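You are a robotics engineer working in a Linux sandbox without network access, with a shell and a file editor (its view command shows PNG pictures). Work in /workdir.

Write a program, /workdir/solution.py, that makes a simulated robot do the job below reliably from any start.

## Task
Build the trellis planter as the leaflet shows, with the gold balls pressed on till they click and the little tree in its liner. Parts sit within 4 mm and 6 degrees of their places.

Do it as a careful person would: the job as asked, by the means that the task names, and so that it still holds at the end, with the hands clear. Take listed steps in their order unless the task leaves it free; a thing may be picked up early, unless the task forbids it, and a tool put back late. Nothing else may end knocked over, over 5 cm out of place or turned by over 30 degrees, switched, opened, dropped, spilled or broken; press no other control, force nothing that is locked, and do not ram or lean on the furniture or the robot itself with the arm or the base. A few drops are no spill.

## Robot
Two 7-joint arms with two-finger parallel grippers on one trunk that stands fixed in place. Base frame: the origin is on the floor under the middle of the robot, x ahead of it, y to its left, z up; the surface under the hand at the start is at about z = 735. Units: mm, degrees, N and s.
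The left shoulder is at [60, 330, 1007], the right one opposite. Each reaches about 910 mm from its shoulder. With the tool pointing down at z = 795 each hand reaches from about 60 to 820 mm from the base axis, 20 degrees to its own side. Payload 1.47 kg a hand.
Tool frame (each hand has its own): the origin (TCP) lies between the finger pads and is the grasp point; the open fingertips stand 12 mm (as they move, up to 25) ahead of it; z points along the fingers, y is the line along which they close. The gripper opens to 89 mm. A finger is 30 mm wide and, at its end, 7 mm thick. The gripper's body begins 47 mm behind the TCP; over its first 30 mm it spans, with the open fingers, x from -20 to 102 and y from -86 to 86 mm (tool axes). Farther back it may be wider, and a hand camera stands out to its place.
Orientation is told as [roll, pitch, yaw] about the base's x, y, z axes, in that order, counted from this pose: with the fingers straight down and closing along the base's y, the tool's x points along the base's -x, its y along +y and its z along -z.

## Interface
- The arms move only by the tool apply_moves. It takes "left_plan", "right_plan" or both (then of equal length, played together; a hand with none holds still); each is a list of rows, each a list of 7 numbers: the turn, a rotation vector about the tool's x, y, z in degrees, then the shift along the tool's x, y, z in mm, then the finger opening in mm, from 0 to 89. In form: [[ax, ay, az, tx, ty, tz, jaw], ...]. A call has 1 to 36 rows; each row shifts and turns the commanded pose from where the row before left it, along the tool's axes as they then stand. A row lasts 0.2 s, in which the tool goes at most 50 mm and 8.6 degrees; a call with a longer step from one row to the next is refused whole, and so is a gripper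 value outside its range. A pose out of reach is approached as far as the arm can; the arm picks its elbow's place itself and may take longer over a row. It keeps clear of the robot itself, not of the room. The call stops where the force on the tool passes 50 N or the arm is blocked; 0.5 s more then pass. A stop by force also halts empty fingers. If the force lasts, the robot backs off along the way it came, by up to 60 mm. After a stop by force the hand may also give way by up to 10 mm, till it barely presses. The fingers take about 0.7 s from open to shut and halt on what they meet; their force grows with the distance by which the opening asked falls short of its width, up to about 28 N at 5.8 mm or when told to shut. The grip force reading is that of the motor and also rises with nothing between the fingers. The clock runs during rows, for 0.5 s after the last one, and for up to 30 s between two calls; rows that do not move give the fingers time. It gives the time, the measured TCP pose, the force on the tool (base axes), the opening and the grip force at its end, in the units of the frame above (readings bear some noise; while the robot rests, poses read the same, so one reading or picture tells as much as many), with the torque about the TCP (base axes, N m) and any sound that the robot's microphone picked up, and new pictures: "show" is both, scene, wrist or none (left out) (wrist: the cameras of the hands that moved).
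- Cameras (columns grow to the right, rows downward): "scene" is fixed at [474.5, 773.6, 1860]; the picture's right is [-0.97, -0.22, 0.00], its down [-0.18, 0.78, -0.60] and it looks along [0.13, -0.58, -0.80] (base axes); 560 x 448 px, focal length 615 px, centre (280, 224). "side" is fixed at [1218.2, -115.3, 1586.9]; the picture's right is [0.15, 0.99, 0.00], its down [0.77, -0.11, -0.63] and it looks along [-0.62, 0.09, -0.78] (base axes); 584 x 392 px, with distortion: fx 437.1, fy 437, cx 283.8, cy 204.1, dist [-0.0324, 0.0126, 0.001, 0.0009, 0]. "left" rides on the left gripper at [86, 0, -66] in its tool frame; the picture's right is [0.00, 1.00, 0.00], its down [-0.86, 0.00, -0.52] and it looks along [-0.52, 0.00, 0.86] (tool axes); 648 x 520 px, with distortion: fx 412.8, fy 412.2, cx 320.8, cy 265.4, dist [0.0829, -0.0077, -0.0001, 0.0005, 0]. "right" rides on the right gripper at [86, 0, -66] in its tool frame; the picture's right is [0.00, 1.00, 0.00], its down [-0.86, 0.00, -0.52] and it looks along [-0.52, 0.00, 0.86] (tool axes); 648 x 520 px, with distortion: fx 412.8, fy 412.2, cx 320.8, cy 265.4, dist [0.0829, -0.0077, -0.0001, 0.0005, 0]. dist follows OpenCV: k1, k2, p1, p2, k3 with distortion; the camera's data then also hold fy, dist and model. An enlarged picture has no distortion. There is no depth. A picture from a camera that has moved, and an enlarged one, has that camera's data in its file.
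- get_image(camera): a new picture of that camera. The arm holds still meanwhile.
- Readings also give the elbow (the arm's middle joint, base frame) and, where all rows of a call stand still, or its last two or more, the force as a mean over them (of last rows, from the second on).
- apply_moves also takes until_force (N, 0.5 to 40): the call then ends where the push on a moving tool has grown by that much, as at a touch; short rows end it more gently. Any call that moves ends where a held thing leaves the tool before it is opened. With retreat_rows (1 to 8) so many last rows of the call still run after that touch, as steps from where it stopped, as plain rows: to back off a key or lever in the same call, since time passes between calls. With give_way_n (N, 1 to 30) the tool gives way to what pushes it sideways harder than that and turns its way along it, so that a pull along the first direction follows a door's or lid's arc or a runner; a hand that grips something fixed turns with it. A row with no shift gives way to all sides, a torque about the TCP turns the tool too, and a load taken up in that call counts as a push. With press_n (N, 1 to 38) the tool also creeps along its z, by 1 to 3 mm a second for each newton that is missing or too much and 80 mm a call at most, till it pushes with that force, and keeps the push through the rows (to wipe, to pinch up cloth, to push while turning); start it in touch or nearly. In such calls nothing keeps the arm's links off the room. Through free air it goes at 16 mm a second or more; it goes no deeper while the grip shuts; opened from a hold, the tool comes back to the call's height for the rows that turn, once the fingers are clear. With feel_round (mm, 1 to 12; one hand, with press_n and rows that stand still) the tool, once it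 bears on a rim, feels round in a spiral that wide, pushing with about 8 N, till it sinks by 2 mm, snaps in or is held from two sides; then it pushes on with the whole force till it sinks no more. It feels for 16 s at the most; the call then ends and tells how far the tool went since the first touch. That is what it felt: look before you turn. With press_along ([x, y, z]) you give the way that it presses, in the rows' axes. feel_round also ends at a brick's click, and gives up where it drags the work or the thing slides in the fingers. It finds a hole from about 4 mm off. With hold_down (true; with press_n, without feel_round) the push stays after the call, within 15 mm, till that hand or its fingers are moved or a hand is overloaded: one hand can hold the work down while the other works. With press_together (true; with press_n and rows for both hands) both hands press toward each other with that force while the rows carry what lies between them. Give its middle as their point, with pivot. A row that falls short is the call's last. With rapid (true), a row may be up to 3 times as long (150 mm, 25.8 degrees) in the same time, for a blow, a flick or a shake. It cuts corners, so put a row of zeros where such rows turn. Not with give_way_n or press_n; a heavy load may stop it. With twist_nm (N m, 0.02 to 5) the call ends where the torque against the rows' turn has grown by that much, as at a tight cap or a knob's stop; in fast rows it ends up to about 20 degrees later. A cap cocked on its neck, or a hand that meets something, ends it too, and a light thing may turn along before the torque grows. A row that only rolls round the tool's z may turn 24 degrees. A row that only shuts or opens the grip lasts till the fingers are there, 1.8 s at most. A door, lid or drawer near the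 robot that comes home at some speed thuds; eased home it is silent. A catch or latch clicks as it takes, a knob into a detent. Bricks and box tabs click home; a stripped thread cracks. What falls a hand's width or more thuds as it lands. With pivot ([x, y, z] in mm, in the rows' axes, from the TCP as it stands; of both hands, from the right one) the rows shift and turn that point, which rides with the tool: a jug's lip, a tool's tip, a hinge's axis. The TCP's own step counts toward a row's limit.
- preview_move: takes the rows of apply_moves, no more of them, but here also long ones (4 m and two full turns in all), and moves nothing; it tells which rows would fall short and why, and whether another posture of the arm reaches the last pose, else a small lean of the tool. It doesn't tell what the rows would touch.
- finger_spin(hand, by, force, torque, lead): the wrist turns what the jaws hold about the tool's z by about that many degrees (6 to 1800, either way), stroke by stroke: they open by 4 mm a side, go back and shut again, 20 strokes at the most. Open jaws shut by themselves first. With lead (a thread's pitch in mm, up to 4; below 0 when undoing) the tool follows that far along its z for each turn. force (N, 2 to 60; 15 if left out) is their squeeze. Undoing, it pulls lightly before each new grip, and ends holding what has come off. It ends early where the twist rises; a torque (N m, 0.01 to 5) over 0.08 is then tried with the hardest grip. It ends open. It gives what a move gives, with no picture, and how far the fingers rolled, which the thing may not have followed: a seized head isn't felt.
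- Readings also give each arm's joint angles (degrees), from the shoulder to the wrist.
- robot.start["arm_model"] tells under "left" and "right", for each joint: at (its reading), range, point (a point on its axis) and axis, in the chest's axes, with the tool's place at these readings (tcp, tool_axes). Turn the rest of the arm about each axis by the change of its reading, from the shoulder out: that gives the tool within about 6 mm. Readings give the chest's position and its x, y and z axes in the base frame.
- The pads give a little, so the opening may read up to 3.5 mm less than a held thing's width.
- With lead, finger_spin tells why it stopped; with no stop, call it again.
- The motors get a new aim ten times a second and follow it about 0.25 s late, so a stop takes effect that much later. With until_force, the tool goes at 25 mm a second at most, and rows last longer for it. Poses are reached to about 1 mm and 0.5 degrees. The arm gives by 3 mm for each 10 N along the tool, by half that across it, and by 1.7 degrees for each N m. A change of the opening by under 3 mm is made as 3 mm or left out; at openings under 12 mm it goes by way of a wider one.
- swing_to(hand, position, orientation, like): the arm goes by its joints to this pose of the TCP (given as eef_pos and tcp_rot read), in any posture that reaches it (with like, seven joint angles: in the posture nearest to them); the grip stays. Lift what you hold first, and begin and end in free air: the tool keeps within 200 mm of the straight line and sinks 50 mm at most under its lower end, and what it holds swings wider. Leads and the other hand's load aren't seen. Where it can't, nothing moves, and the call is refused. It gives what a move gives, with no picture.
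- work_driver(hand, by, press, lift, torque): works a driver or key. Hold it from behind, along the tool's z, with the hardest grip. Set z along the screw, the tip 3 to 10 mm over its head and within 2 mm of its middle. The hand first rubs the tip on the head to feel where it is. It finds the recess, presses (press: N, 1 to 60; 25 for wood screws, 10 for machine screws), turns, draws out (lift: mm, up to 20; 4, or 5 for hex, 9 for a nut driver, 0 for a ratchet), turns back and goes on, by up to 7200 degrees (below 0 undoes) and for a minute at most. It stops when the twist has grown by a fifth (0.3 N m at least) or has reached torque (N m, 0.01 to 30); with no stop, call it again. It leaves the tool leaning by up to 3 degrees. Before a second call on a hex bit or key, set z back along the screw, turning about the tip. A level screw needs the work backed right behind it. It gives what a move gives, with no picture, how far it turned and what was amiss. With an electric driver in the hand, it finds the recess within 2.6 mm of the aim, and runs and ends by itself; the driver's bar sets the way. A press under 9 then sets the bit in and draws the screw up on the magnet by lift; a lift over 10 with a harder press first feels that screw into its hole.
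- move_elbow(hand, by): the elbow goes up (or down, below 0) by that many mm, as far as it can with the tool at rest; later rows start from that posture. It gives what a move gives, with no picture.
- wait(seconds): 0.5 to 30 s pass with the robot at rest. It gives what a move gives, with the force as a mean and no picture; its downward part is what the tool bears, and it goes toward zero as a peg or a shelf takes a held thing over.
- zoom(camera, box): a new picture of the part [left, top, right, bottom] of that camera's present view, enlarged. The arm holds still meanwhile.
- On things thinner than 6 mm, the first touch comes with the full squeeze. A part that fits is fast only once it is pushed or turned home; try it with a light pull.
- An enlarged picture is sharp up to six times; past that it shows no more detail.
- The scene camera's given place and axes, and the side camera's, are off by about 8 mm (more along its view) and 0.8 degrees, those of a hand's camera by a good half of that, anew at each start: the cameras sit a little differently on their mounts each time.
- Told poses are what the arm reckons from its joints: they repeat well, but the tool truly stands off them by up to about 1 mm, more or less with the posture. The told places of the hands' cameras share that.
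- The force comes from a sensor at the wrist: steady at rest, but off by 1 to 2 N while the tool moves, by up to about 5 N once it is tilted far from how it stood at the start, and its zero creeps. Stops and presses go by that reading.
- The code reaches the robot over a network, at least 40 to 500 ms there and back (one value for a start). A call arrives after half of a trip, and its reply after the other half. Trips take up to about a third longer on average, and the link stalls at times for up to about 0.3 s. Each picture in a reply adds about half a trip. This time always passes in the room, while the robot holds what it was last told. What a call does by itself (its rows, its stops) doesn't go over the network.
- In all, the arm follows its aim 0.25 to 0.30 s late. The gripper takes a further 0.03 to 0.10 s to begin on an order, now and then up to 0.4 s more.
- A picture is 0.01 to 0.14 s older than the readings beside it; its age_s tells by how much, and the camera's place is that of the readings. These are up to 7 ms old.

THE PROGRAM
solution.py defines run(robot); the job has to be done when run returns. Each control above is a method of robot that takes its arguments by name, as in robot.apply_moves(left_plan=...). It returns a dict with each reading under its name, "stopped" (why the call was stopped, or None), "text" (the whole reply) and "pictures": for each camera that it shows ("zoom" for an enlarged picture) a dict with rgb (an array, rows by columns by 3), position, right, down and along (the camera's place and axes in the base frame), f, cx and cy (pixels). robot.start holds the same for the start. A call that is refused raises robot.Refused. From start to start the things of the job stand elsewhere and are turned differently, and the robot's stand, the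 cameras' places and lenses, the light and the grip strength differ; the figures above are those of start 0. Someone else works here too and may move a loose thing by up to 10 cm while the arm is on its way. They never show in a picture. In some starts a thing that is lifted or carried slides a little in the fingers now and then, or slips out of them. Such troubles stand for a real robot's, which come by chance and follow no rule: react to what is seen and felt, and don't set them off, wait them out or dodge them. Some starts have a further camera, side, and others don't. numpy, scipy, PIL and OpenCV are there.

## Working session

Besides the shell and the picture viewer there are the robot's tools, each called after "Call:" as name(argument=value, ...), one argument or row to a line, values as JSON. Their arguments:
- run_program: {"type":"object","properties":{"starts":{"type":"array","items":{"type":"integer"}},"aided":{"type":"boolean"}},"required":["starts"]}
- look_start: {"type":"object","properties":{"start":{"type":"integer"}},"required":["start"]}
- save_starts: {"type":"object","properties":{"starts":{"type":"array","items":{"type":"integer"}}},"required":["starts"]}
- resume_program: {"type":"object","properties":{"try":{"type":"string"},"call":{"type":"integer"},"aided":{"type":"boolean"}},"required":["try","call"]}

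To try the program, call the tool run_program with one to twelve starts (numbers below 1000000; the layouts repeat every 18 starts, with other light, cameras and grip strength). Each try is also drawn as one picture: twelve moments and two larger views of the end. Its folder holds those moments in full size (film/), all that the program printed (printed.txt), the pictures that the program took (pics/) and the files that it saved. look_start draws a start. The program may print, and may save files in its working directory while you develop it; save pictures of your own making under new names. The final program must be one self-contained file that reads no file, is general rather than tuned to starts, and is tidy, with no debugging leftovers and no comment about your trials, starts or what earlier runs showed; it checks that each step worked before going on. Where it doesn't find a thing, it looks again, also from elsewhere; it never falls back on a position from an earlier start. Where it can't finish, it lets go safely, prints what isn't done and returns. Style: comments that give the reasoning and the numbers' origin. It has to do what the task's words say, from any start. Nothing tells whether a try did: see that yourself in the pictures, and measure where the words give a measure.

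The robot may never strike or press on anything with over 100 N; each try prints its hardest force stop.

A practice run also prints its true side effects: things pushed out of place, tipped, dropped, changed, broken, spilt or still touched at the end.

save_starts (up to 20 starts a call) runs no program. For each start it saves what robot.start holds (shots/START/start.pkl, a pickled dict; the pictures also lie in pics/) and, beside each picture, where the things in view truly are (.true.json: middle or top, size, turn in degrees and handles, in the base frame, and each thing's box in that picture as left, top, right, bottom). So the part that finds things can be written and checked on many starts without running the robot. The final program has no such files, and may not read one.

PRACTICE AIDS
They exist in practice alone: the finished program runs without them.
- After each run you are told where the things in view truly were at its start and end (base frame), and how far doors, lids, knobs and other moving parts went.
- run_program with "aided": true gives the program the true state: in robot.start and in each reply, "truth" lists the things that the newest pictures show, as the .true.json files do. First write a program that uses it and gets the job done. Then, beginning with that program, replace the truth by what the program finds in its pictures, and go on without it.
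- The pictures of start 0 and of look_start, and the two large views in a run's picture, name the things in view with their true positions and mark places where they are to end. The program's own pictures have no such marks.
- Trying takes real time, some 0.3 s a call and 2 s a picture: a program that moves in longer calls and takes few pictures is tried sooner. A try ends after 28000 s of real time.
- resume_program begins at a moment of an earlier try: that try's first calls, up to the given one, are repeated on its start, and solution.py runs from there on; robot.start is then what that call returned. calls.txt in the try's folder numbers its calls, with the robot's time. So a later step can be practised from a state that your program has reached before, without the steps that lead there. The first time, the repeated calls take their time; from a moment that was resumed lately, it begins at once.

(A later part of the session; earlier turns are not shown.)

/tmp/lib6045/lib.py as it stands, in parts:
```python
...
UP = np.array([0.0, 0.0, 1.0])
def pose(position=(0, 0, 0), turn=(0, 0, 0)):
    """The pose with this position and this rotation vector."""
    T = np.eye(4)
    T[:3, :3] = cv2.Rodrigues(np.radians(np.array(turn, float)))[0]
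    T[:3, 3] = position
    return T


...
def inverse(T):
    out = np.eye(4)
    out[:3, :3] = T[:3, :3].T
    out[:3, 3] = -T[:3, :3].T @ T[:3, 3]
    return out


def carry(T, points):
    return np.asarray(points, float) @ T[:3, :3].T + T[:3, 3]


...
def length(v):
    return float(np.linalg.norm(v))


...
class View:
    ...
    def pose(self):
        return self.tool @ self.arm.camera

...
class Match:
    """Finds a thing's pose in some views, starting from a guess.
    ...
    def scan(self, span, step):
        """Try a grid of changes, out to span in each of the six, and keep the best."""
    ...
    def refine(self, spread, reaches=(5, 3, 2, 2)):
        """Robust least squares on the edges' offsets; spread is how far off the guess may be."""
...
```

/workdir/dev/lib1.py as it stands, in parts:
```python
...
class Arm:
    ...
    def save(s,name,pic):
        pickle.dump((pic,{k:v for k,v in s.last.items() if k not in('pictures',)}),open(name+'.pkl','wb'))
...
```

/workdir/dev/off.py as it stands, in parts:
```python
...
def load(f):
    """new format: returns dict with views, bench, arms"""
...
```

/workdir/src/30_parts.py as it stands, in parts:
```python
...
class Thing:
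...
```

```bash
cd /workdir/runs && for s in 49 55 53 58 50 52 54; do echo "== $s"; grep -E "PLAN ball|TROUBLE|UNFOUND|STOCK|ENTERED False|PLAN (liner|tree)" 013_start$s/log.txt | cut -c1-150; done; grep -A8 -B8 "TROUBLE 204" 013_start55/log.txt | sed 's/ q \[[^]]*\]//' | cut -c1-170; grep "HAVE ball" 013_start49/log.txt
```

```text
== 49
STOCK 128s missing []
PLAN ball left [662.  168.2 743.8] tilt 1 -> [557.  -68.2 875.7] seat slant 1/0 d18 cost 10.2 nudge 0
PLAN ball left [597.  182.1 743.6] tilt 1 -> [556.9  47.8 875.7] seat slant 1/0 d18 cost 10.3 nudge 0
TROUBLE 345 the part slipped out of the fingers
STOCK 6s missing []
PLAN ball left [524.2 341.7 745.6] tilt 0 -> [556.9  47.8 875.7] seat slant 0/0 d18 cost 9.9 nudge 0
PLAN ball left [604.3 350.2 740.8] tilt 78 -> [604.7 370.7 734.7] STOP tilt 0 slant 20/58 d6 cost 18.8 nudge 0
PLAN ball left [603.6 367.3 734.6] tilt 0 -> [672.9  47.8 875.7] seat slant 0/0 d18 cost 10.6 nudge 0
TROUBLE 474 neither hand can take a ball from where it is
STOCK 7s missing []
TROUBLE 518 neither hand can take a ball from where it is
STOCK 5s missing []
TROUBLE 558 neither hand can take a ball from where it is
STOCK 8s missing []
TROUBLE 598 neither hand can take a ball from where it is
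STOCK 8s missing []
TROUBLE 638 neither hand can take a ball from where it is
STOCK 6s missing []
TROUBLE 678 neither hand can take a ball from where it is
== 55
STOCK 138s missing []
  ENTERED False 15.2
  ENTERED False 13.1
TROUBLE 204 the post is not where it was put
STOCK 19s missing []
PLAN ball left [719.2 271.6 745.2] tilt 0 -> [556.1  31.6 875.6] seat slant 0/0 d18 cost 10.0 nudge 0
PLAN ball left [662.  264.8 745.1] tilt 1 -> [672.3 147.4 875.6] seat slant 1/0 d18 cost 10.0 nudge 0
PLAN ball left [679.1 216.6 744. ] tilt 0 -> [556.3 147.6 875.6] seat slant 0/0 d18 cost 10.1 nudge 0
PLAN ball left [762.7 229.6 745.8] tilt 0 -> [672.1  31.4 875.6] seat slant 10/10 d16 cost 11.2 nudge 0
PLAN liner right [789.9 -85.5 746.3] tilt 0 -> [ 748.5 -179.6  744.6] STOP tilt 0 slant 20/20 d9 cost 11.5 nudge 0
PLAN liner right [ 747.7 -178.4  745.8] tilt 1 -> [614.2  89.5 766.6] seat slant 1/0 d4 cost 15.1 nudge 0
PLAN tree left [665.6 -63.9 745.1] tilt 0 -> [614.2  89.5 771.1] seat slant 20/20 d22 cost 6.2 nudge 0
== 53
STOCK 134s missing []
  ENTERED False 13.4
  ENTERED False 13.9
PLAN ball left [630.5 225.  744.1] tilt 0 -> [673.6 147.9 875.2] seat slant 0/0 d18 cost 10.1 nudge 0
TROUBLE 330 the ball is no longer where it was
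STOCK 6s missing []
PLAN ball left [683.4 218.8 744.4] tilt 0 -> [557.6  32.  875.2] seat slant 0/0 d18 cost 10.0 nudge 0
PLAN ball left [571.2 285.9 744.2] tilt 0 -> [557.6 148.  875.2] seat slant 0/0 d18 cost 10.1 nudge 0
PLAN ball left [660.6 269.7 743.6] tilt 0 -> [673.6 147.9 875.2] seat slant 0/0 d18 cost 10.2 nudge 0
PLAN ball left [849.7 444.7 744.1] tilt 0 -> [673.6  31.9 875.2] seat slant 30/30 d14 cost 13.7 nudge 0
PLAN liner left [671.4 -56.6 745.4] tilt 0 -> [615.6  89.9 766.2] seat slant 0/0 d4 cost 14.9 nudge 0
PLAN tree right [ 725.2 -288.5  770.3] tilt 88 -> [ 715.5 -338.3  734.2] STOP tilt 0 slant 28/60 d12 cost 13.2 nudge 0
PLAN tree right [ 714.6 -338.9  734. ] tilt 0 -> [615.6  89.9 770.7] seat slant 20/20 d22 cost 6.3 nudge 0
== 58
STOCK 103s missing []
PLAN ball left [670.6 133.  744.4] tilt 0 -> [557.4 -67.7 875.2] seat slant 0/0 d18 cost 10.0 nudge 0
TROUBLE 324 the part slipped out of the fingers
STOCK 7s missing []
PLAN ball left [521.  140.6 743.2] tilt 0 -> [557.4 -67.7 875.2] seat slant 0/0 d18 cost 10.2 nudge 0
PLAN ball left [596.  114.6 744. ] tilt 1 -> [557.7  48.3 875.2] seat slant 10/10 d16 cost 11.5 nudge 0
PLAN ball left [649.8 131.7 751.7] tilt 79 -> [615.1 112.7 752.2] STOP tilt 79 slant 10/10 d8 cost 16.6 nudge 0
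PLAN ball left [530.5 467.8 742.3] tilt 79 -> [531.7 447.2 734.2] STOP tilt 0 slant 20/59 d6 cost 19.1 nudge 0
PLAN ball left [530.8 446.5 734.3] tilt 0 -> [673.7  48.  875.2] seat slant 0/0 d18 cost 10.5 nudge 0
PLAN ball left [610.  119.8 750.1] tilt 79 -> [628.7 128.4 744.2] STOP tilt 0 slant 20/59 d6 cost 19.4 nudge 0
PLAN ball right [628.3 125.6 741.6] tilt 0 -> [673.4 -68.  875.2] seat slant 20/20 d15 cost 12.8 nudge 0
TROUBLE 536 the ball is no longer where it was
STOCK 8s missing []
PLAN ball right [572.3 114.1 751.8] tilt 78 -> [567.   94.3 752.2] STOP tilt 79 slant 20/21 d6 cost 17.1 nudge 0
PLAN ball right [563.7  96.4 754.4] tilt 80 -> [552.1 113.6 744.2] STOP tilt 0 slant 20/60 d6 cost 18.0 nudge 0
PLAN ball right [554.7 111.9 740.4] tilt 0 -> [673.4 -68.  875.2] seat slant 10/10 d7 cost 13.8 nudge 0
PLAN liner right [ 834.2 -167.6  745.7] tilt 0 -> [ 750.3 -160.6  744.2] STOP tilt 0 slant 30/30 d9 cost 12.2 nudge 0
PLAN liner right [ 750.4 -160.6  743.9] tilt 1 -> [615.5  -9.8 766.2] seat slant 1/0 d4 cost 14.3 nudge 0
PLAN tree right [ 693.5 -364.6  745.2] tilt 0 -> [615.5  -9.8 770.7] seat slant 10/10 d22 cost 5.8 nudge 0
== 50
STOCK 134s missing []
  ENTERED False 15.9
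  ENTERED False 15.6
  ENTERED False 15.6
  ENTERED False 15.9
  ENTERED False 15.5
  ENTERED False 13.3
  ENTERED False 15.5
  ENTERED False 13.9
  ENTERED False 15.2
  ENTERED False 15.2
  ENTERED False 16.4
  ENTERED False 15.0
  ENTERED False 16.8
  ENTERED False 14.8
  ENTERED False 16.9
PLAN ball left [572.9 347.7 744.3] tilt 0 -> [556.9  47.9 875.5] seat slant 0/0 d18 cost 10.1 nudge 0
PLAN ball left [708.8 154.5 744. ] tilt 0 -> [556.9 -68.1 875.5] seat slant 0/0 d18 cost 10.2 nudge 0
PLAN ball left [834.8 227.4 744.3] tilt 0 -> [672.9  48.  875.5] seat slant 20/20 d15 cost 13.4 nudge 0
PLAN ball left [617.9 459.7 741.2] tilt 79 -> [621.9 439.5 734.5] STOP tilt 0 slant 20/59 d6 cost 18.9 nudge 0
PLAN ball left [622.4 438.5 735.9] tilt 0 -> [672.9 -68.  875.5] seat slant 10/10 d16 cost 12.3 nudge 0
PLAN liner right [ 733.6 -160.1  747.2] tilt 0 -> [614.9 -10.  766.5] seat slant 0/0 d4 cost 14.1 nudge 0
PLAN tree right [ 690.3 -342.4  746.5] tilt 0 -> [614.9 -10.  771. ] seat slant 10/10 d22 cost 5.8 nudge 0
== 52
STOCK 120s missing []
  ENTERED False 13.8
PLAN ball left [729.6 200.2 745.2] tilt 1 -> [672.8  98.  875.7] seat slant 1/0 d18 cost 10.0 nudge 0
PLAN ball left [614.7 175.9 744.8] tilt 0 -> [556.8  97.8 875.7] seat slant 0/0 d18 cost 10.1 nudge 0
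PLAN ball left [587.8 279.8 744.3] tilt 0 -> [557.  -18.2 875.7] seat slant 0/0 d18 cost 10.1 nudge 0
PLAN ball left [533.7 141.1 744.7] tilt 0 -> [673.  -18.  875.7] seat slant 30/30 d14 cost 13.7 nudge 0
PLAN liner right [ 787.9 -151.7  745.9] tilt 0 -> [ 749.6 -140.4  744.7] STOP tilt 0 slant 20/20 d9 cost 11.4 nudge 0
PLAN liner right [ 749.6 -141.   744.1] tilt 0 -> [614.9  39.9 766.7] seat slant 0/0 d4 cost 14.4 nudge 0
PLAN tree right [ 643.7 -285.4  744.8] tilt 0 -> [614.9  39.9 771.2] seat slant 20/20 d22 cost 6.2 nudge 0
TROUBLE 484 the part slipped out of the fingers
STOCK 3s missing []
PLAN tree right [ 634.7 -261.9  744.6] tilt 0 -> [614.9  39.9 771.2] seat slant 20/20 d22 cost 6.3 nudge 0
== 54
STOCK 99s missing []
PLAN ball left [523.4 337.3 745.8] tilt 0 -> [557.3  48.2 875.7] seat slant 0/0 d18 cost 9.8 nudge 0
PLAN ball left [681.2 131.9 744.9] tilt 0 -> [557.2 -67.8 875.7] seat slant 0/0 d18 cost 10.0 nudge 0
PLAN ball right [533.4 143.4 745.6] tilt 0 -> [673.2 -67.9 875.7] seat slant 0/0 d18 cost 10.1 nudge 0
PLAN ball left [828.   93.7 745.6] tilt 1 -> [673.3  48.1 875.7] seat slant 31/30 d14 cost 13.8 nudge 0
PLAN liner right [ 660.5 -194.1  746.2] tilt 0 -> [615.2  -9.9 766.7] seat slant 0/0 d4 cost 14.1 nudge 0
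PLAN tree right [ 760.5 -327.7  744.7] tilt 0 -> [615.2  -9.9 771.2] seat slant 10/10 d22 cost 5.8 nudge 0
TROUBLE 474 the part slipped out of the fingers
STOCK 2s missing []
PLAN tree right [ 710.5 -222.6  745. ] tilt 0 -> [615.2  -9.9 771.2] seat slant 10/10 d22 cost 5.8 nudge 0
197 ap l 437 11 until=4 [672.8 29.4 861.3] [-0.2 -9.4 -90.0] F [-0.6 1.0 0.6] w 20.9 27.7  
  ENTERED True 10.0
198 ap l 440 13 until=4 [671.4 29.6 851.3] [0.4 -9.6 -90.1] F [0.8 1.6 0.9] w 20.9 27.8 stopped in row 9 (left hand): TOUCH 
  LOWERED True -0.0
199 ap l 441 1  [670.6 28.9 851.5] [0.1 -10.0 -90.0] F [0.1 0.5 0.4] w 29.9 0.0  
200 ap l 444 9  [670.6 40.9 920.3] [0.1 -10.0 -90.0] F [-0.2 0.5 0.3] w 29.9 0.0  
  watch q 0.81 n 115 [ 0.3  0.5 -0.6]
  INSPECT post q 0.77 n 324 [ 0.9  0.9  3.9 -0.3  0.2  0.2] vs [0.1 0.4 3.4] tilt 0.4/0
TROUBLE 204 the post is not where it was put
205 ap l 450 6  [670.6 47.9 959.4] [0.1 -10.0 -90.1] F [0.0 0.7 0.2] w 29.9 0.0  
206 ap l 456 26  [383.9 396.7 1086.8] [0.2 -35.3 -53.4] F [0.5 0.3 0.2] w 29.9 0.0  
207 ap l 458 1  [383.9 396.7 1086.8] [0.2 -35.3 -53.4] F [0.4 0.2 0.3] w 88.9 0.0  
208 sw l 461 0  [559.5 399.8 1087.1] [0.0 -0.2 -180.0] F [-0.1 0.8 0.6] w 88.9 0.1  
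209 ap l 463 9  [532.9 540.2 1072.4] [-0.2 46.6 -179.9] F [0.4 1.1 0.4] w 88.9 0.0  
212 ap l 468 9  [532.5 360.6 1072.5] [0.2 47.0 180.0] F [0.5 1.1 0.4] w 88.9 0.0  
215 ap l 473 9  [533.7 179.7 1072.3] [-0.3 46.5 179.7] F [0.6 1.3 0.2] w 88.9 0.1  
218 ap l 477 7  [672.6 180.9 1084.6] [0.3 24.0 -179.7] F [0.2 1.0 0.4] w 88.9 0.0  
  HAVE ball [597.  182.1 743.6] vs [-0.8  0.3 -0.9] tilt 0.7/0
  HAVE ball [523.9 341.5 744.6] vs [-0.1  0.4  0.1] tilt 0.4/0
  HAVE ball [662.  168.2 743.8] vs [-0.8  0.2 -0.7] tilt 0.8/0
  HAVE ball [604.5 350.2 741.3] vs [ 0.8 -1.6 -1.3] tilt 78.0/79
  HAVE ball [524.2 341.7 745.6] vs [0.2 0.8 1.1] tilt 0.4/0
  HAVE ball [604.3 350.2 740.8] vs [ 0.6 -1.7 -1.7] tilt 77.8/79
  HAVE ball [620.4 183.5 750.9] vs [-1.2 -0.6 -2. ] tilt 78.9/79
  HAVE ball [620.5 183.7 751.7] vs [-1.2 -0.1 -0.9] tilt 78.2/79
  HAVE ball [620.6 183.6 752.2] vs [-1.1 -0.2 -0.5] tilt 78.3/79
  HAVE ball [620.2 183.6 751. ] vs [-1.3 -0.6 -1.9] tilt 79.2/79
  HAVE ball [620.6 183.8 752.1] vs [-1.1 -0.1 -0.6] tilt 78.4/79
  HAVE ball [620.1 183.8 752.2] vs [-1.6 -0.3 -0.5] tilt 78.3/79
```

View /workdir/runs/013_start49/film.png

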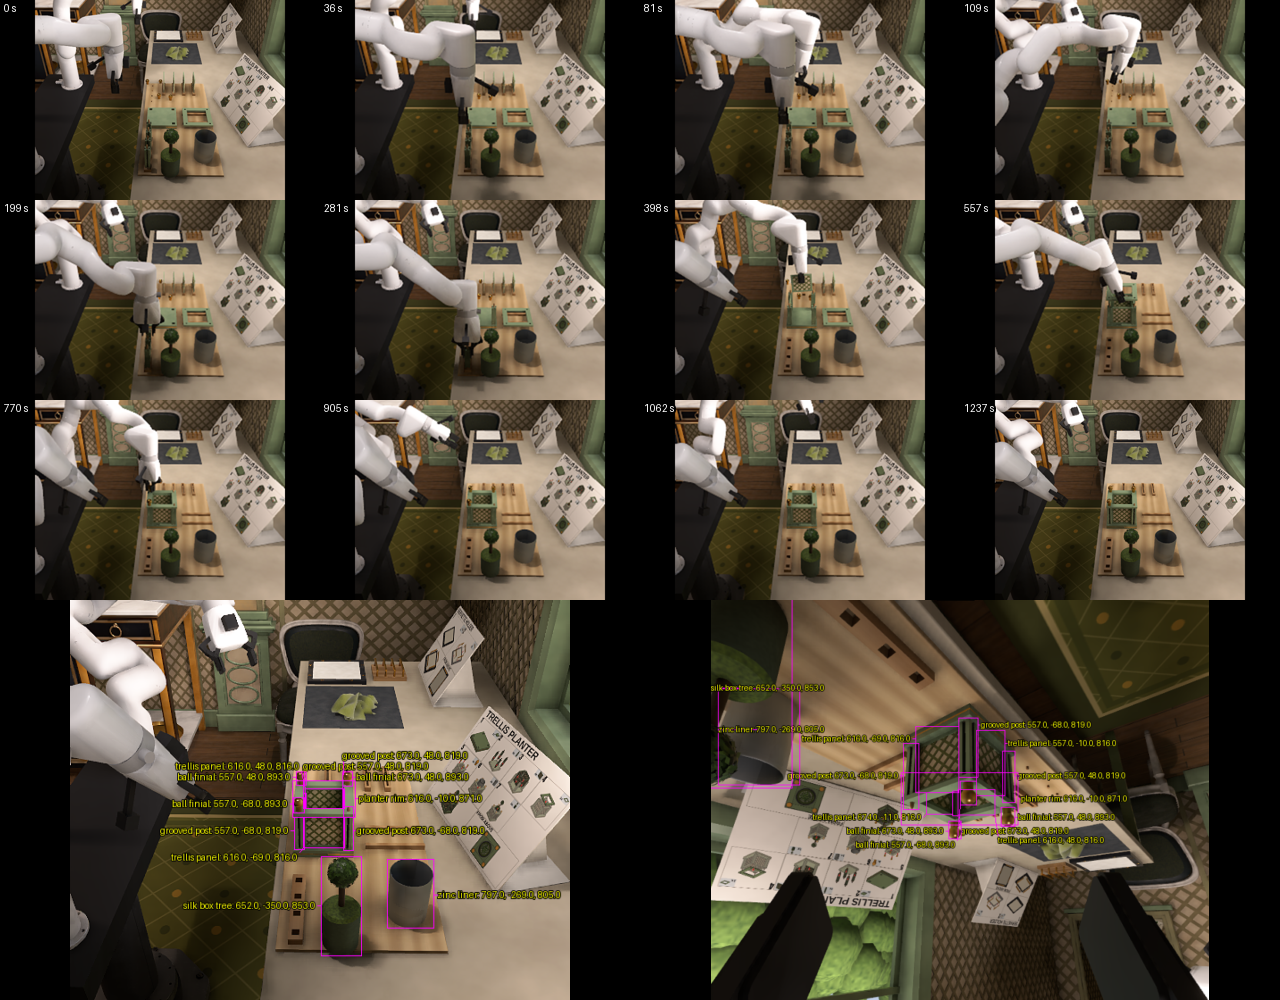

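```bash
cd /workdir/runs && grep -E "CAL|PLAN post|PRE post|GAUGE post|ENTERED|INSPECT post" 013_start50/log.txt | head -70 | cut -c1-150
```

```text
CAL n 6 rms 0.23 [ 0.3 -5.1  9.7] [-3.7  0.5 -0.9]
CAL n 6 rms 0.24 [-1.  -1.2 -3.6] [ 1.3 -5.5 -4.7]
PLAN post right [ 560.  -338.6  745.8] tilt 0 -> [672.9 -68.  750.5] seat slant 0/0 d17 cost 7.6 nudge 0
  PRE post q 0.93 n 136 [ 1.7  0.6  0.  -0.1 -0.1  0.7] vs [1.8 0.3 0.9] tilt 0.3/0
  GAUGE post q 0.70 n 267 [-2.6 -0.8 -1.9  0.1  0.1  0. ] vs [ 1.7 -1.7 -1.1] tilt 0.3/0
  ENTERED False 15.9
  GAUGE post q 0.70 n 270 [-0.3 -0.3 -0.2  0.1 -0.1  0. ] vs [ 1.3 -2.5 -0.8] tilt 0.4/0
  ENTERED False 15.6
  GAUGE post q 0.69 n 270 [ 0.1 -0.2 -0.  -0.   0.3  0. ] vs [ 1.6 -2.3 -0.5] tilt 0.7/0
  ENTERED False 15.6
  GAUGE post q 0.70 n 268 [-0.2  0.   0.1 -0.  -0.2  0. ] vs [ 1.6 -2.1 -0.9] tilt 0.3/1
  ENTERED False 15.9
  GAUGE post q 0.69 n 268 [-0.  -0.  -0.3 -0.1  0.1  0. ] vs [ 1.4 -2.1 -1.1] tilt 0.3/0
  ENTERED False 15.5
  GAUGE post q 0.67 n 258 [-0.6 -0.1 -0.3  0.2 -0.3  0. ] vs [ 1.8 -2.3 -0.9] tilt 0.5/0
  ENTERED False 13.3
  GAUGE post q 0.67 n 258 [ 0.2  0.   0.2 -0.  -0.3  0. ] vs [ 1.8 -2.9 -1.6] tilt 0.4/0
  ENTERED False 15.5
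  GAUGE post q 0.70 n 264 [ 0.2  0.  -0.1 -0.   0.   0. ] vs [ 1.9 -2.3 -1.4] tilt 0.3/1
  ENTERED False 13.9
  GAUGE post q 0.70 n 237 [-0.  -0.   5.6  0.1 -0.1  0. ] vs [ 1.2 -2.8  4.5] tilt 0.3/0
  GAUGE post q 0.67 n 237 [-0.2 -0.   0.1  0.1 -0.1  0. ] vs [ 1.5 -2.4  4.8] tilt 0.0/1
  ENTERED True 9.3
  INSPECT post q 0.80 n 297 [ 1.  -1.2 -0.6  0.2  0.1  1.1] vs [ 1.  -1.2 -1.1] tilt 0.2/0
PLAN post right [ 559.4 -182.5  745.1] tilt 0 -> [556.9 -68.1 750.5] seat slant 0/0 d17 cost 7.6 nudge 0
  PRE post q 0.98 n 115 [ 1.8  1.2  0.   0.1 -0.   1. ] vs [1.4 1.1 0.1] tilt 0.2/0
  GAUGE post q 0.73 n 266 [-4.  -0.8 -1.3  0.7 -0.7  0. ] vs [ 0.8 -2.1 -1.5] tilt 0.8/0
  ENTERED True 8.5
  INSPECT post q 0.83 n 301 [ 1.3 -2.7 -1.2 -0.1 -0.1  0.7] vs [ 1.2 -2.7 -1.7] tilt 0.2/0
PLAN post right [ 560.  -234.5  746.3] tilt 0 -> [556.9  47.9 750.5] seat slant 0/0 d17 cost 7.6 nudge 0
  PRE post q 0.99 n 114 [ 1.7  0.  -0.   0.1  0.   0.5] vs [ 1.6 -0.   1.2] tilt 0.3/0
  GAUGE post q 0.86 n 244 [ 2.5 -1.  -0.7  0.6 -0.4  0. ] vs [-1.5  0.7  0.2] tilt 0.6/1
  ENTERED False 15.2
  GAUGE post q 0.82 n 249 [ 0.1 -0.1 -0.1 -0.1 -0.1  0. ] vs [-1.1  0.9  0.4] tilt 0.1/0
  ENTERED False 15.2
  GAUGE post q 0.82 n 247 [-0.  -0.1  0.1 -0.2  0.   0. ] vs [-0.8  1.5  0.8] tilt 0.2/0
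  ENTERED True 9.0
  INSPECT post q 0.87 n 324 [ 0.7  0.5  0.9 -0.2  0.2  1.1] vs [-0.6  0.7  0.4] tilt 0.3/0
PLAN post right [ 559.9 -287.   746.3] tilt 1 -> [672.9  48.  750.5] seat slant 9/10 d17 cost 8.0 nudge 0
  PRE post q 0.98 n 138 [-0.1  0.2  0.1  0.3 -0.3 -0.2] vs [ 0.  -0.   1.4] tilt 0.3/0
  GAUGE post q 0.80 n 238 [ 2.  -0.9 -1.5  0.4 -0.2  0. ] vs [-2.   1.2  0.4] tilt 0.4/0
  ENTERED False 16.4
  GAUGE post q 0.80 n 243 [ 0.1 -0.1 -0.2 -0.1 -0.1  0. ] vs [-2.2  0.9  0.2] tilt 0.2/0
  ENTERED False 15.0
  GAUGE post q 0.80 n 242 [ 0.   0.   0.1 -0.1 -0.1  0. ] vs [-2.2  1.   0.6] tilt 0.3/0
  ENTERED False 16.8
  GAUGE post q 0.83 n 238 [-0.   0.1 -0.1 -0.1  0.1  0. ] vs [-1.9  1.   0.9] tilt 0.1/0
  ENTERED False 14.8
  GAUGE post q 0.81 n 240 [-0.   0.1  0.1  0.1 -0.2  0. ] vs [-1.2  1.2 -0.1] tilt 0.2/0
  ENTERED False 16.9
  GAUGE post q 0.80 n 234 [-0.2  0.1  0.3  0.  -0.1  0. ] vs [-1.6  1.5  0.4] tilt 0.1/0
  ENTERED True 9.2
  INSPECT post q 0.83 n 320 [-0.8 -1.1  1.2  0.3 -0.3  0.4] vs [-1.2  0.7  0.7] tilt 0.4/0
  ENTERED True 85.7
  ENTERED True 85.4
  ENTERED True 85.7
  ENTERED True 86.3
  ENTERED True 12.7
  ENTERED True 4.5
  ENTERED True 4.6
  ENTERED True 4.4
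  ENTERED True 24.4
  ENTERED True 3.7
  ENTERED True 102.6
  ENTERED True 108.6
```

```bash
cd /workdir/runs && awk '/PLAN ball left \[610/,/TROUBLE 536/' 013_start58/log.txt | sed 's/ q \[[^]]*\]//' | cut -c1-150; awk '/PLAN ball right \[563.7/,/PLAN liner/' 013_start58/log.txt | grep -E "PLAN|PRE|GAUGE|INSP|LOW" | cut -c1-150
```

```text
PLAN ball left [610.  119.8 750.1] tilt 79 -> [628.7 128.4 744.2] STOP tilt 0 slant 20/59 d6 cost 19.4 nudge 0
508 ap l 1032 19  [650.6 148.2 838.8] [-0.1 -19.5 -140.3] F [-0.3 0.9 -0.5] w 38.2 0.0  
  PRE ball q 0.79 n 68 [-3.8 -3.3  0.1 -0.   0.1 -1.1] vs [-2.1 -2.6 -2.6] tilt 78.6/79
513 ap l 1037 3  [642.1 138.4 817.9] [0.0 -20.4 -141.6] F [-0.5 0.7 -0.4] w 38.2 0.1  
514 ap l 1040 12 until=6 [630.5 129.4 773.7] [-0.3 -20.0 -141.5] F [-0.6 1.1 1.3] w 38.2 0.0  
515 ap l 1042 1  [631.2 129.6 774.4] [-0.1 -20.0 -141.5] F [0.0 0.8 3.1] w 22.7 27.4  
516 ap l 1044 7  [628.5 128.6 801.0] [-0.3 -20.0 -141.5] F [-0.2 0.7 -0.6] w 22.7 27.6  
517 ap l 1049 21  [622.1 144.2 797.4] [26.8 55.4 142.8] F [-0.3 0.6 -0.5] w 22.7 27.2  
  watch q 0.96 n 67 [-0.2 -0.7 -0.1]
  GAUGE ball q 0.92 n 38 [ 1.  -0.3  1.6  0.9 -0.9 -0. ] vs [ 0.3  0.2 -0.4] tilt 1.3/2
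  ENTERED True 24.9
522 ap l 1055 6 until=5 [622.1 143.4 780.1] [25.8 56.4 141.9] F [-0.3 0.6 -0.2] w 22.7 27.6  
523 ap l 1057 12 until=4 [622.5 143.3 773.9] [25.6 56.6 141.3] F [-0.7 1.0 0.8] w 22.7 27.7 stopped in row 8 (left hand): TOUCH 
  LOWERED True 1.5
524 ap l 1058 1  [622.8 142.8 774.3] [25.7 56.7 141.2] F [-1.1 -0.4 2.1] w 32.4 0.1  
525 ap l 1061 9  [601.5 198.9 808.9] [25.6 56.6 141.3] F [-0.2 0.3 -0.5] w 32.4 0.0  
  watch q 0.96 n 67 [-0.  -0.5 -0.3]
  INSPECT ball q 0.82 n 50 [-1.6 -2.3 -2.6  0.  -0.   0. ] vs [ 0.3 -1.4 -2.9] tilt 0.0/0
PLAN ball right [628.3 125.6 741.6] tilt 0 -> [673.4 -68.  875.2] seat slant 20/20 d15 cost 12.8 nudge 0
530 ap l 1074 36  [373.8 301.6 1093.6] [0.2 -34.9 -53.0] F [-0.1 0.5 -0.5] w 32.4 0.1  
531 ap l 1076 4  [373.9 301.3 1093.6] [0.2 -34.8 -53.2] F [-0.2 0.4 -0.4] w 32.4 0.1  
532 ap l 1078 1  [373.9 301.3 1093.6] [0.2 -34.8 -53.2] F [-0.2 0.5 -0.4] w 88.9 0.1  
533 sw r 1080 0  [560.6 -400.0 1087.3] [-0.2 -0.2 -179.9] F [-0.2 -0.1 -0.2] w 88.9 0.1  
534 ap r 1088 34  [604.4 132.3 836.8] [0.2 20.2 161.9] F [-0.1 -0.3 -0.4] w 37.4 0.0  
  PRE ball q 0.04 n 48 [ 0.  1.  0. -0.  0.  0.] vs [72.3 16.6  2.1] tilt 0.0/78
TROUBLE 536 the ball is no longer where it was
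PLAN ball right [563.7  96.4 754.4] tilt 80 -> [552.1 113.6 744.2] STOP tilt 0 slant 20/60 d6 cost 18.0 nudge 0
  PRE ball q 0.72 n 69 [-0.1 -0.9 -0.1  0.1  0.   0.5] vs [-0.5  2.1  1.2] tilt 79.7/79
  GAUGE ball q 1.00 n 37 [-1.2 -0.2 -3.7  0.  -0.   0. ] vs [ 0.6  0.1 -0.4] tilt 0.2/1
  LOWERED True -0.3
  INSPECT ball q 0.98 n 48 [-0.1 -3.  -3.8  0.  -0.   0. ] vs [ 2.7 -1.1 -4.1] tilt 0.0/0
PLAN ball right [554.7 111.9 740.4] tilt 0 -> [673.4 -68.  875.2] seat slant 10/10 d7 cost 13.8 nudge 0
  PRE ball q 0.94 n 52 [ 0.3 -1.4  0.  -0.   0.  -0. ] vs [ 3.  -2.5 -4.1] tilt 0.0/0
  GAUGE ball q 0.78 n 103 [-2.4 -0.2  5.9  1.4  3.  -0. ] vs [ 0.3  1.2 -0.1] tilt 2.9/1
  GAUGE ball q 0.79 n 102 [-0.3  0.   0.1  0.  -0.6 -0. ] vs [ 0.6  1.  -0.4] tilt 0.5/3
  LOWERED True 2.3
  INSPECT ball q 0.94 n 141 [-0.4  0.1  1.4  0.3  0.   0. ] vs [-0.2  1.  -0.9] tilt 0.3/0
  PRESS snap [3.7 1.1 1.6]
PLAN liner right [ 834.2 -167.6  745.7] tilt 0 -> [ 750.3 -160.6  744.2] STOP tilt 0 slant 30/30 d9 cost 12.2 nudge 0
```

```bash
cd /workdir/dev && cat off.py show.py t23.py t24.py; ls ../runs | tr '\n' ' '; for d in ../runs/01[0-3]_*; do echo -n "$(basename $d):$(grep -c 'ENTERED False' $d/log.txt) "; done; du -sh ../runs; df -h /workdir | tail -1
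```

```text
import sys,os,glob,pickle,time,json
src=''.join(open(f).read() for f in sorted(glob.glob('/workdir/src/[1-7]*.py')))
D_=f'/tmp/lib{os.getpid()}'; os.makedirs(D_,exist_ok=True); open(D_+'/lib.py','w').write(src); sys.path.insert(0,D_)
from lib import *
np.set_printoptions(precision=1,suppress=True,linewidth=220)
class FR: start=pickle.load(open('/workdir/shots/0/start.pkl','rb'))
def mkarms():
    rd=dict(FR.start); return {h:Arm(FR,h,rd) for h in('left','right')}
def loadv(f,arms):
    pic,rd,meta=pickle.load(open(f,'rb')); a=arms[meta['hand']]; a.readings.update(rd)
    if not isinstance(pic['rgb'],np.ndarray) or pic['rgb'].ndim<3: pic['rgb']=cv2.imdecode(pic['rgb'],1)
    v=View(pic,a); v.meta=meta; v.rgb=pic['rgb']; v.name=os.path.basename(f); return v
def draw(v,items,others=(),crop=True,size=400):
    S=3; im=cv2.resize((255*(v.rgb/255.)**0.7).astype(np.uint8),None,fx=S,fy=S,interpolation=cv2.INTER_CUBIC); allp=[]
    for kind,T,col in items:
        e=v.visible_edges(kind,T,[o for o in others if o.pose is not T])
        if len(e):
            p,_=v.trace(e,T); allp.append(p)
            for q in p: cv2.circle(im,(int((q[0]+.5)*S),int((q[1]+.5)*S)),2 if crop else 3,col,-1)
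    if crop and allp:
        p=np.vstack(allp)*S; c=(p.min(0)+p.max(0))/2; h=(p.max(0)-p.min(0)).max()/2+30
        im=cv2.getRectSubPix(im,(int(2*h),int(2*h)),tuple(c)); im=cv2.resize(im,(size,size),interpolation=cv2.INTER_AREA)
    else: im=cv2.resize(im,(size,size if crop else size*520//648),interpolation=cv2.INTER_AREA)
    im=np.ascontiguousarray(im[::-1,::-1]); cv2.putText(im,v.name[:-4],(3,14),0,0.5,(255,255,0)); return im
def sheet(ims,f,cols=4):
    while len(ims)%cols: ims=ims+[ims[0]*0]
    cv2.imwrite(f,np.vstack([np.hstack(ims[i:i+cols]) for i in range(0,len(ims),cols)])[...,::-1])
def load(f):
    """new format: returns dict with views, bench, arms"""
    d=pickle.load(open(f,'rb')); arms=mkarms()
    for n,(c,b,*k) in d['arms'].items(): arms[n].camera=c; arms[n].bias=b; arms[n].cast=k[0] if k else np.zeros(3)
    vs=[]
    for p in d['views']:
        a=arms[p['hand']]; a.readings.update(p['rd']); pic=dict(p['pic']); pic['rgb']=cv2.imdecode(pic['rgb'],1)
        v=View(pic,a); v.told=p['told']; v.rgb=pic['rgb']; v.truth=p['truth']; v.name=f.split('_start')[-1].replace('/',' ')[:-4]+p['hand'][0]+'.pkl'; vs.append(v)
    for p in d['views'][:1]: arms[p['hand']].readings.update(p['rd'])
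    if len(vs)==2: vs[1].mind(vs[0].arm)
    b=Bench()
    for k,T,s in d['things']: b.add(k,T).seat=s
    b.base=b.all('base')[0]; bd=b.all('board')[0]; b.table=bd.pose[2,3]-10; b.front=bd.pose[0,3]-BOARD_HALF[0]-35
    d.update(views=vs,bench=b,arms=arms)
    if 'others' in d: d['others']=[Thing(k,T) for k,T in d['others']]
    return d
from off import *
ims=[]
for f in sys.argv[2:]:
    d=load(f)
    for v in d['views']: ims.append(draw(v,[(d['kind'],d['guess'],(255,0,0)),(d['kind'],d['pose'],(0,255,255))],d['others'],size=380))
sheet(ims,sys.argv[1])
"""planner dry run on benches found by t19"""
from t7 import *
cases=pickle.load(open(os.environ.get('CASES','cases1.pkl'),'rb'))
for a in sys.argv[1:]:
    b=pickle.load(open('/tmp/bench_%s.pkl'%a,'rb')); t=time.time(); print(a,end=': '); dry(b,list(mkarms().values()),[cases[int(a)][1]]); print('cpu %.0f'%(time.time()-t))
from t7 import *
import collections
for a in sys.argv[1:]:
    b=pickle.load(open('/tmp/bench_%s.pkl'%a,'rb')); arms=list(mkarms().values()); kind=[x for x in b.things if x.kind in SEATS and x.fallen][0].kind if not os.environ.get('K') else os.environ['K']; dry(b,arms,[kind]); print()
    t=b.loose(kind)[0]; print(middle_of(kind,t.pose),t.pose[:3,0],t.pose[:3,2],[(x.kind[:7],x.position[:2].round().tolist()) for x in b.things if length(x.position-middle_of(kind,t.pose))<190])
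    pl=Planner(b,arms); why=collections.Counter(); ok=[]
    for g in GRIPS[kind](t):
        for arm in arms:
            p=Plan(arm,t,g,Place(t.pose,0,360))
            if slant(p.pick)>=66: continue
            key=(arm.name[0],round(heading(-p.pick[:3,2])/45)*45)
            if arm.strain(shifted(p.pick,20*UP))==np.inf: why[key+('strain',)]+=1; continue
            c,_=pl.access(p,p.pick,g.opening,20)
            if c<np.inf: why[key+('OK',)]+=1; continue
            f,h=arm_spheres(arm,[p.pick],g.opening)
            w=min([((x.distance(s[0,:,:3])-s[0,:,3]).min()-m,x.kind+n) for x in b.others(t) for s,n,m in((f,' f',0),(h,' h',4))]); why[key+(w[1],)]+=1
    print(sorted(why.items()))
002_start0 003_start0 004_start0 005_start0 005_start1 006_start1 006_start13 006_start17 006_start3 006_start4 006_start8 007_start0 007_start1 008_start2 008_start3 008_start4 008_start5 008_start6 008_start7 009_start1 009_start11 009_start15 009_start3 009_start6 009_start8 011_start18 011_start20 011_start21 011_start23 011_start25 011_start26 011_start27 011_start28 011_start30 011_start32 011_start34 011_start35 012_start36 012_start37 012_start38 012_start39 012_start40 012_start41 012_start42 012_start43 012_start44 012_start45 012_start46 012_start47 013_start48 013_start49 013_start50 013_start51 013_start52 013_start53 013_start54 013_start55 013_start56 013_start57 013_start58 013_start59 011_start18:0 011_start20:0 011_start21:0 011_start23:20 011_start25:4 011_start26:0 011_start27:1 011_start28:0 011_start30:1 011_start32:18 011_start34:0 011_start35:1 012_start36:0 012_start37:0 012_start38:0 012_start39:0 012_start40:5 012_start41:0 012_start42:0 012_start43:1 012_start44:0 012_start45:0 012_start46:0 012_start47:0 013_start48:0 013_start49:0 013_start50:15 013_start51:0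 013_start52:1 013_start53:2 013_start54:0 013_start55:2 013_start56:3 013_start57:3 013_start58:0 013_start59:0 9.6G	../runs
/dev/vda        252G   12G   71G  14% /
```

```bash
cd /workdir/dev && cat > t26.py <<'E'
from off import *
import re
def fit(views,d):
    return Match(views,'post',d['guess'],d['others'],d['frame']).scan((4.5,1.5,30,0,4,0),(1.5,1.5,1.5,1,2,1)).refine((3,2,8,3,4,0))
def refit(views,d,ch):
    m=Match(views,'post',d['guess'],d['others'],d['frame']); m.change=ch.copy(); return m.scan((3,3,3,0,0,0),1).refine((3,3,8,3,4,0))
res=[]
for run in sys.argv[2:]:
    last=None
    for f in sorted(glob.glob(run+'/*gauge_post.pkl')):
        raw=pickle.load(open(f,'rb')); p=raw['guess'][:2,3]
        if last is not None and length(p-last)<20: continue
        last=p; d=load(f); b=d['bench']; vs=d['views']
        c=carry(d['pose'],(0,0,68)); tr=[t for v in vs for t in v.truth if 'post' in t['name']]
        tb=[t for v in vs for t in v.truth if 'base' in t['name']]
        if not tr or not tb: continue
        t=min(tr,key=lambda t:length(t['centre']-c)); eb=(b.base.position-tb[0]['centre'])[:2]
        err=lambda m:(carry(m.pose,(0,0,68))-t['centre'])[:2]-eb
        m0=fit(vs,d); out=[err(m0)]; qs=[m0.quality]
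        told=vs[0].told.copy(); oth=[o for o in d['others'] if o.kind!='base']+[Thing('post',m0.pose)]
        chs=[]
        for spread in ((3,3,1,0,0,0.2),(3,3,3,0.3,0.3,0.5)):
            vs[0].told=told
            mb=Match(vs[:1],'base',b.base.pose,oth).scan((4,4,0,0,0,0),1).refine(spread)
            vs[0].told=b.base.pose@inverse(mb.pose)@told
            m=refit(vs,d,m0.change); out.append(err(m)); qs.append(m.quality); chs.append(mb.change)
        print(run[-11:],vs[0].arm.name[0],*out,np.round(qs,2).tolist(),'base q %.2f n %d'%(mb.quality,mb.count),chs[0][:3],flush=True); res.append(out)
np.save(sys.argv[1],np.array(res))
E
(python3 t26.py /tmp/r1.npy ../runs/013_start{48,49,50,51,52,53,54,55,56} > /tmp/o1.txt &  python3 t26.py /tmp/r2.npy ../runs/013_start{57,58,59} ../runs/012_start{40,43,44} ../runs/011_start{23,32,25} > /tmp/o2.txt; wait); cat /tmp/o1.txt /tmp/o2.txt | grep -E "t50|t40|t23|t32|t57|t56"; python3 -c "
import numpy as np
r=np.vstack([np.load('/tmp/r1.npy'),np.load('/tmp/r2.npy')]); n=np.linalg.norm(r,axis=2); print(len(n),np.sqrt((n**2).mean(0)),n.max(0),r.mean(0))"
```

```text
013_start50 r [ 1.8 -1.6] [0.3 0.1] [0.2 0.2] [0.71, 0.89, 0.87] base q 1.00 n 123 [ 1.4 -0.   2.4]
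013_start50 r [ 0.9 -2.1] [-0.3  0.1] [-0.4  0.1] [0.73, 0.95, 0.92] base q 0.99 n 93 [1.3 0.6 2.2]
013_start50 r [-1.4  0.8] [-0.8 -0.1] [-0.7 -0.2] [0.86, 0.92, 0.92] base q 0.96 n 68 [1.3 1.1 2.1]
013_start50 r [-1.9  1.2] [-0.8  0.2] [-0.7  0. ] [0.8, 0.92, 0.92] base q 0.88 n 72 [0.8 1.  2.2]
013_start56 r [ 1.9 -1.5] [0.5 0.3] [0.6 0.3] [0.7, 0.85, 0.85] base q 0.98 n 122 [ 1.2 -0.5  0.8]
013_start56 r [ 0.9 -1.3] [ 0.3 -0.2] [ 0.2 -0. ] [0.66, 0.78, 0.86] base q 0.94 n 102 [ 1.1 -0.3  0.8]
013_start56 r [-0.2  1.3] [0.2 0.1] [0.2 0.1] [0.67, 0.92, 0.91] base q 0.89 n 73 [0.9 1.4 0.1]
013_start56 r [-0.6  0.4] [-0.2 -0.1] [-0.3 -0.2] [0.82, 0.92, 0.91] base q 0.71 n 68 [0.9 0.5 0.5]
013_start57 r [-0.9  1.3] [-0.4  0.4] [-0.1  0.2] [0.84, 0.85, 0.9] base q 1.00 n 136 [-0.5 -0.3  0. ]
013_start57 r [-0.1 -1.3] [-0.5 -0.7] [-0.5 -0.7] [0.84, 0.87, 0.87] base q 1.00 n 89 [ 0.2 -0.4 -0.6]
013_start57 r [-0.1  0.5] [-0.5  1. ] [-0.1  0.4] [0.69, 0.82, 0.91] base q 0.97 n 100 [-0.9 -1.   2.3]
013_start57 r [ 1.  -1.1] [ 0.2 -0.3] [ 0.2 -0.4] [0.85, 0.88, 0.89] base q 0.92 n 76 [ 0.6 -1.  -0.2]
012_start40 r [ 1.2 -0.8] [ 0.5 -0.4] [ 0.5 -0.2] [0.83, 0.86, 0.86] base q 0.99 n 119 [ 0.7 -1.1  0.6]
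012_start40 r [-0.1  0.3] [ 0.2 -0.3] [ 0.3 -0.4] [0.76, 0.94, 0.93] base q 0.98 n 84 [0.7 0.7 0.4]
012_start40 r [ 1.2 -2.7] [-0.  -0.3] [-0.2 -0.1] [0.76, 0.84, 0.83] base q 0.96 n 89 [ 1.1 -0.1 -0.3]
012_start40 r [-0.2  0.5] [0.2 0.1] [0.1 0. ] [0.81, 0.86, 0.88] base q 0.92 n 65 [0.3 0.4 0.4]
011_start23 l [-0.   0.7] [-0.7 -0.3] [-0.6 -0.3] [0.84, 0.89, 0.89] base q 1.00 n 87 [ 0.6 -0.6  1.5]
011_start23 r [-0.5 -0.2] [-0.8  0.4] [-0.8  0.3] [0.87, 0.91, 0.89] base q 0.99 n 86 [-0.2 -0.7 -0.6]
011_start23 l [1.9 2.6] [ 0.2 -0.4] [ 0.2 -0.4] [0.67, 0.89, 0.88] base q 0.96 n 97 [ 1.7 -0.2  1.7]
011_start23 r [-0.3 -0.9] [-0.5 -0.7] [-0.6 -0.8] [0.97, 0.96, 0.94] base q 0.98 n 81 [-0.1 -0.3 -0.6]
011_start23 l [1.9 3.1] [ 0.2 -0.1] [ 0.3 -0. ] [0.63, 0.85, 0.87] base q 0.96 n 76 [ 2.1 -0.2  1.9]
011_start32 r [ 1.2 -3.2] [ 0.3 -1.6] [ 0.1 -1. ] [0.69, 0.77, 0.77] base q 0.99 n 119 [0.8 0.3 0.9]
011_start32 r [ 1.  -2.1] [-0.1 -0.7] [-0.2 -0.4] [0.68, 0.93, 0.9] base q 0.98 n 99 [0.9 0.2 1.4]
011_start32 r [-0.4  1. ] [-0.   0.3] [0.  0.1] [0.84, 0.91, 0.91] base q 0.98 n 62 [1.1 0.9 1.1]
011_start32 r [-0.6  0.4] [ 0.1 -0.3] [ 0.2 -0.4] [0.73, 0.92, 0.93] base q 0.89 n 71 [0.7 0.7 0.9]
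73 [1.24518225 0.63076318 0.59198663] [3.61762592 1.64032662 1.23790355] [[ 0.04408523 -0.06533496]
 [-0.20258948 -0.04063044]
 [-0.21216433 -0.024467  ]]
```

```bash
cd /workdir/dev && cat > t27.py <<'E'
from off import *
H={'post':68,'panel':49,'rim':4.5,'liner':60,'tree':108,'ball':16.5}
def fit(views,d,tag):
    k=d['kind']; m=Match(views,k,d['guess'],d['others'],d['frame'])
    if tag=='gauge': return m.scan((4.5,1.5,9,0,2,0),(1.5,1.5,1.5,1,2,1)).refine((3,2,8,3,4,2*(k!='post')))
    a=0 if k=='panel' else 3
    return m.scan((a,3,6,0,0,0),1.5).refine((a,3,3,1,1,3))
res=[]
for run in sys.argv[2:]:
    last={}
    for f in sorted(glob.glob(run+'/*gauge_*.pkl')+glob.glob(run+'/*inspect_*.pkl')):
        tag=f.split('_')[-2]; raw=pickle.load(open(f,'rb')); p=raw['guess'][:3,3]; k=raw['kind']
        if tag in last and length(p-last[tag])<20 or (tag,k)==('gauge','post'): continue
        last[tag]=p; d=load(f); b=d['bench']; vs=d['views']
        c=carry(d['pose'],(0,0,H[k])); tr=[t for v in vs for t in v.truth if k in t['name'] and 'centre' in t]
        tb=[t for v in vs for t in v.truth if 'base' in t['name']]
        if not tr or not tb or length((d['pose']-d['guess'])[:3,3])>9: continue
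        t=min(tr,key=lambda t:length(t['centre']-c)); eb=(b.base.position-11*UP-tb[0]['centre'])
        err=lambda m:(carry(m.pose,(0,0,H[k]))-t['centre'])-eb
        m0=fit(vs,d,tag)
        told=vs[0].told.copy(); oth=[o for o in d['others'] if o.kind!='base']+[Thing(k,d['guess'])]
        mb=Match(vs[:1],'base',b.base.pose,oth).scan((5,5,0,0,0,0),1).refine((3,3,2,0.2,0.2,0.3))
        if mb.quality>.5 and mb.count>30: vs[0].told=b.base.pose@inverse(mb.pose)@told
        m=fit(vs,d,tag); res.append((f,tag,k,length((p-b.base.position)[:2])<100,err(m0),err(m),m0.quality,m.quality,mb.quality,mb.count,mb.change))
pickle.dump(res,open(sys.argv[1],'wb'))
E
export OMP_NUM_THREADS=1; (timeout 560 python3 t27.py /tmp/r1.pkl ../runs/013_start{49,50,53,55,56} &  timeout 560 python3 t27.py /tmp/r2.pkl ../runs/013_start{57,58,59}  ../runs/011_start{23,32} ; wait); cat > t27b.py <<'E'
import pickle,numpy as np
np.set_printoptions(precision=2,suppress=True,linewidth=200)
r=pickle.load(open('/tmp/r1.pkl','rb'))+pickle.load(open('/tmp/r2.pkl','rb'))
for key in sorted({x[1:4] for x in r}):
    s=[x for x in r if x[1:4]==key]; e=np.array([x[4:6] for x in s]); xy=np.linalg.norm(e[...,:2],axis=2); z=abs(e[...,2])
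    print(key,len(s),'xy',np.sqrt((xy**2).mean(0)),xy.max(0),'z',np.sqrt((z**2).mean(0)),z.max(0),'q',np.array([x[6:8] for x in s]).mean(0),np.array([x[6:8] for x in s]).min(0),'baseq',round(min(x[8] for x in s),2),'n',np.percentile([x[9] for x in s],[0,50]))
E
python3 t27b.py
```

```text
('gauge', 'ball', False) 5 xy [0.95 1.38] [1.89 2.29] z [0.67 1.34] [1.38 2.39] q [0.87 0.78] [0.66 0.24] baseq 0.0 n [ 0. 37.]
('gauge', 'ball', True) 37 xy [1.3  1.57] [3.16 4.14] z [0.97 0.98] [2.29 2.76] q [0.74 0.75] [0.56 0.44] baseq 0.0 n [ 0. 38.]
('gauge', 'liner', True) 7 xy [0.93 0.93] [1.51 1.51] z [1.29 1.29] [1.87 1.87] q [0.69 0.69] [0.61 0.61] baseq 0.82 n [23. 28.]
('gauge', 'panel', True) 40 xy [1.14 0.93] [2.36 2.56] z [0.71 0.68] [1.82 1.74] q [0.83 0.85] [0.73 0.76] baseq 0.81 n [27.  79.5]
('gauge', 'rim', True) 9 xy [0.65 0.65] [1.11 1.11] z [0.62 0.62] [1.36 1.36] q [0.93 0.93] [0.85 0.85] baseq 0.0 n [0. 0.]
('gauge', 'tree', True) 2 xy [0.99 0.99] [1.32 1.32] z [0.11 0.11] [0.15 0.15] q [0.81 0.81] [0.77 0.77] baseq 0.0 n [ 0.  14.5]
('inspect', 'ball', False) 3 xy [1.34 2.4 ] [2.04 3.95] z [0.64 1.9 ] [0.92 2.88] q [0.71 0.76] [0.45 0.56] baseq 0.9 n [40. 41.]
('inspect', 'ball', True) 35 xy [0.97 1.15] [2.37 2.69] z [0.54 0.7 ] [1.26 1.74] q [0.79 0.79] [0.53 0.53] baseq 0.0 n [ 0. 37.]
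('inspect', 'liner', False) 2 xy [1.4 1.4] [1.82 1.82] z [0.89 0.89] [1.22 1.22] q [0.74 0.74] [0.73 0.73] baseq 0.35 n [7.  7.5]
('inspect', 'liner', True) 7 xy [0.83 0.83] [1.28 1.28] z [0.64 0.64] [0.98 0.98] q [0.64 0.64] [0.55 0.55] baseq 0.93 n [23. 27.]
('inspect', 'panel', True) 40 xy [1.01 0.93] [2.15 1.6 ] z [0.62 0.56] [1.61 1.52] q [0.81 0.82] [0.67 0.71] baseq 0.73 n [45.  72.5]
('inspect', 'post', True) 40 xy [0.89 0.46] [2.95 1.1 ] z [0.84 0.41] [3.82 1.01] q [0.87 0.92] [0.77 0.83] baseq 0.81 n [53. 83.]
('inspect', 'rim', True) 10 xy [0.73 0.73] [1.54 1.54] z [0.85 0.85] [1.6 1.6] q [0.9 0.9] [0.74 0.74] baseq 0.0 n [0. 0.]
('inspect', 'tree', True) 2 xy [1.25 1.25] [1.61 1.61] z [0.91 0.91] [1.2 1.2] q [0.64 0.64] [0.59 0.59] baseq 0.0 n [0. 0.]
```

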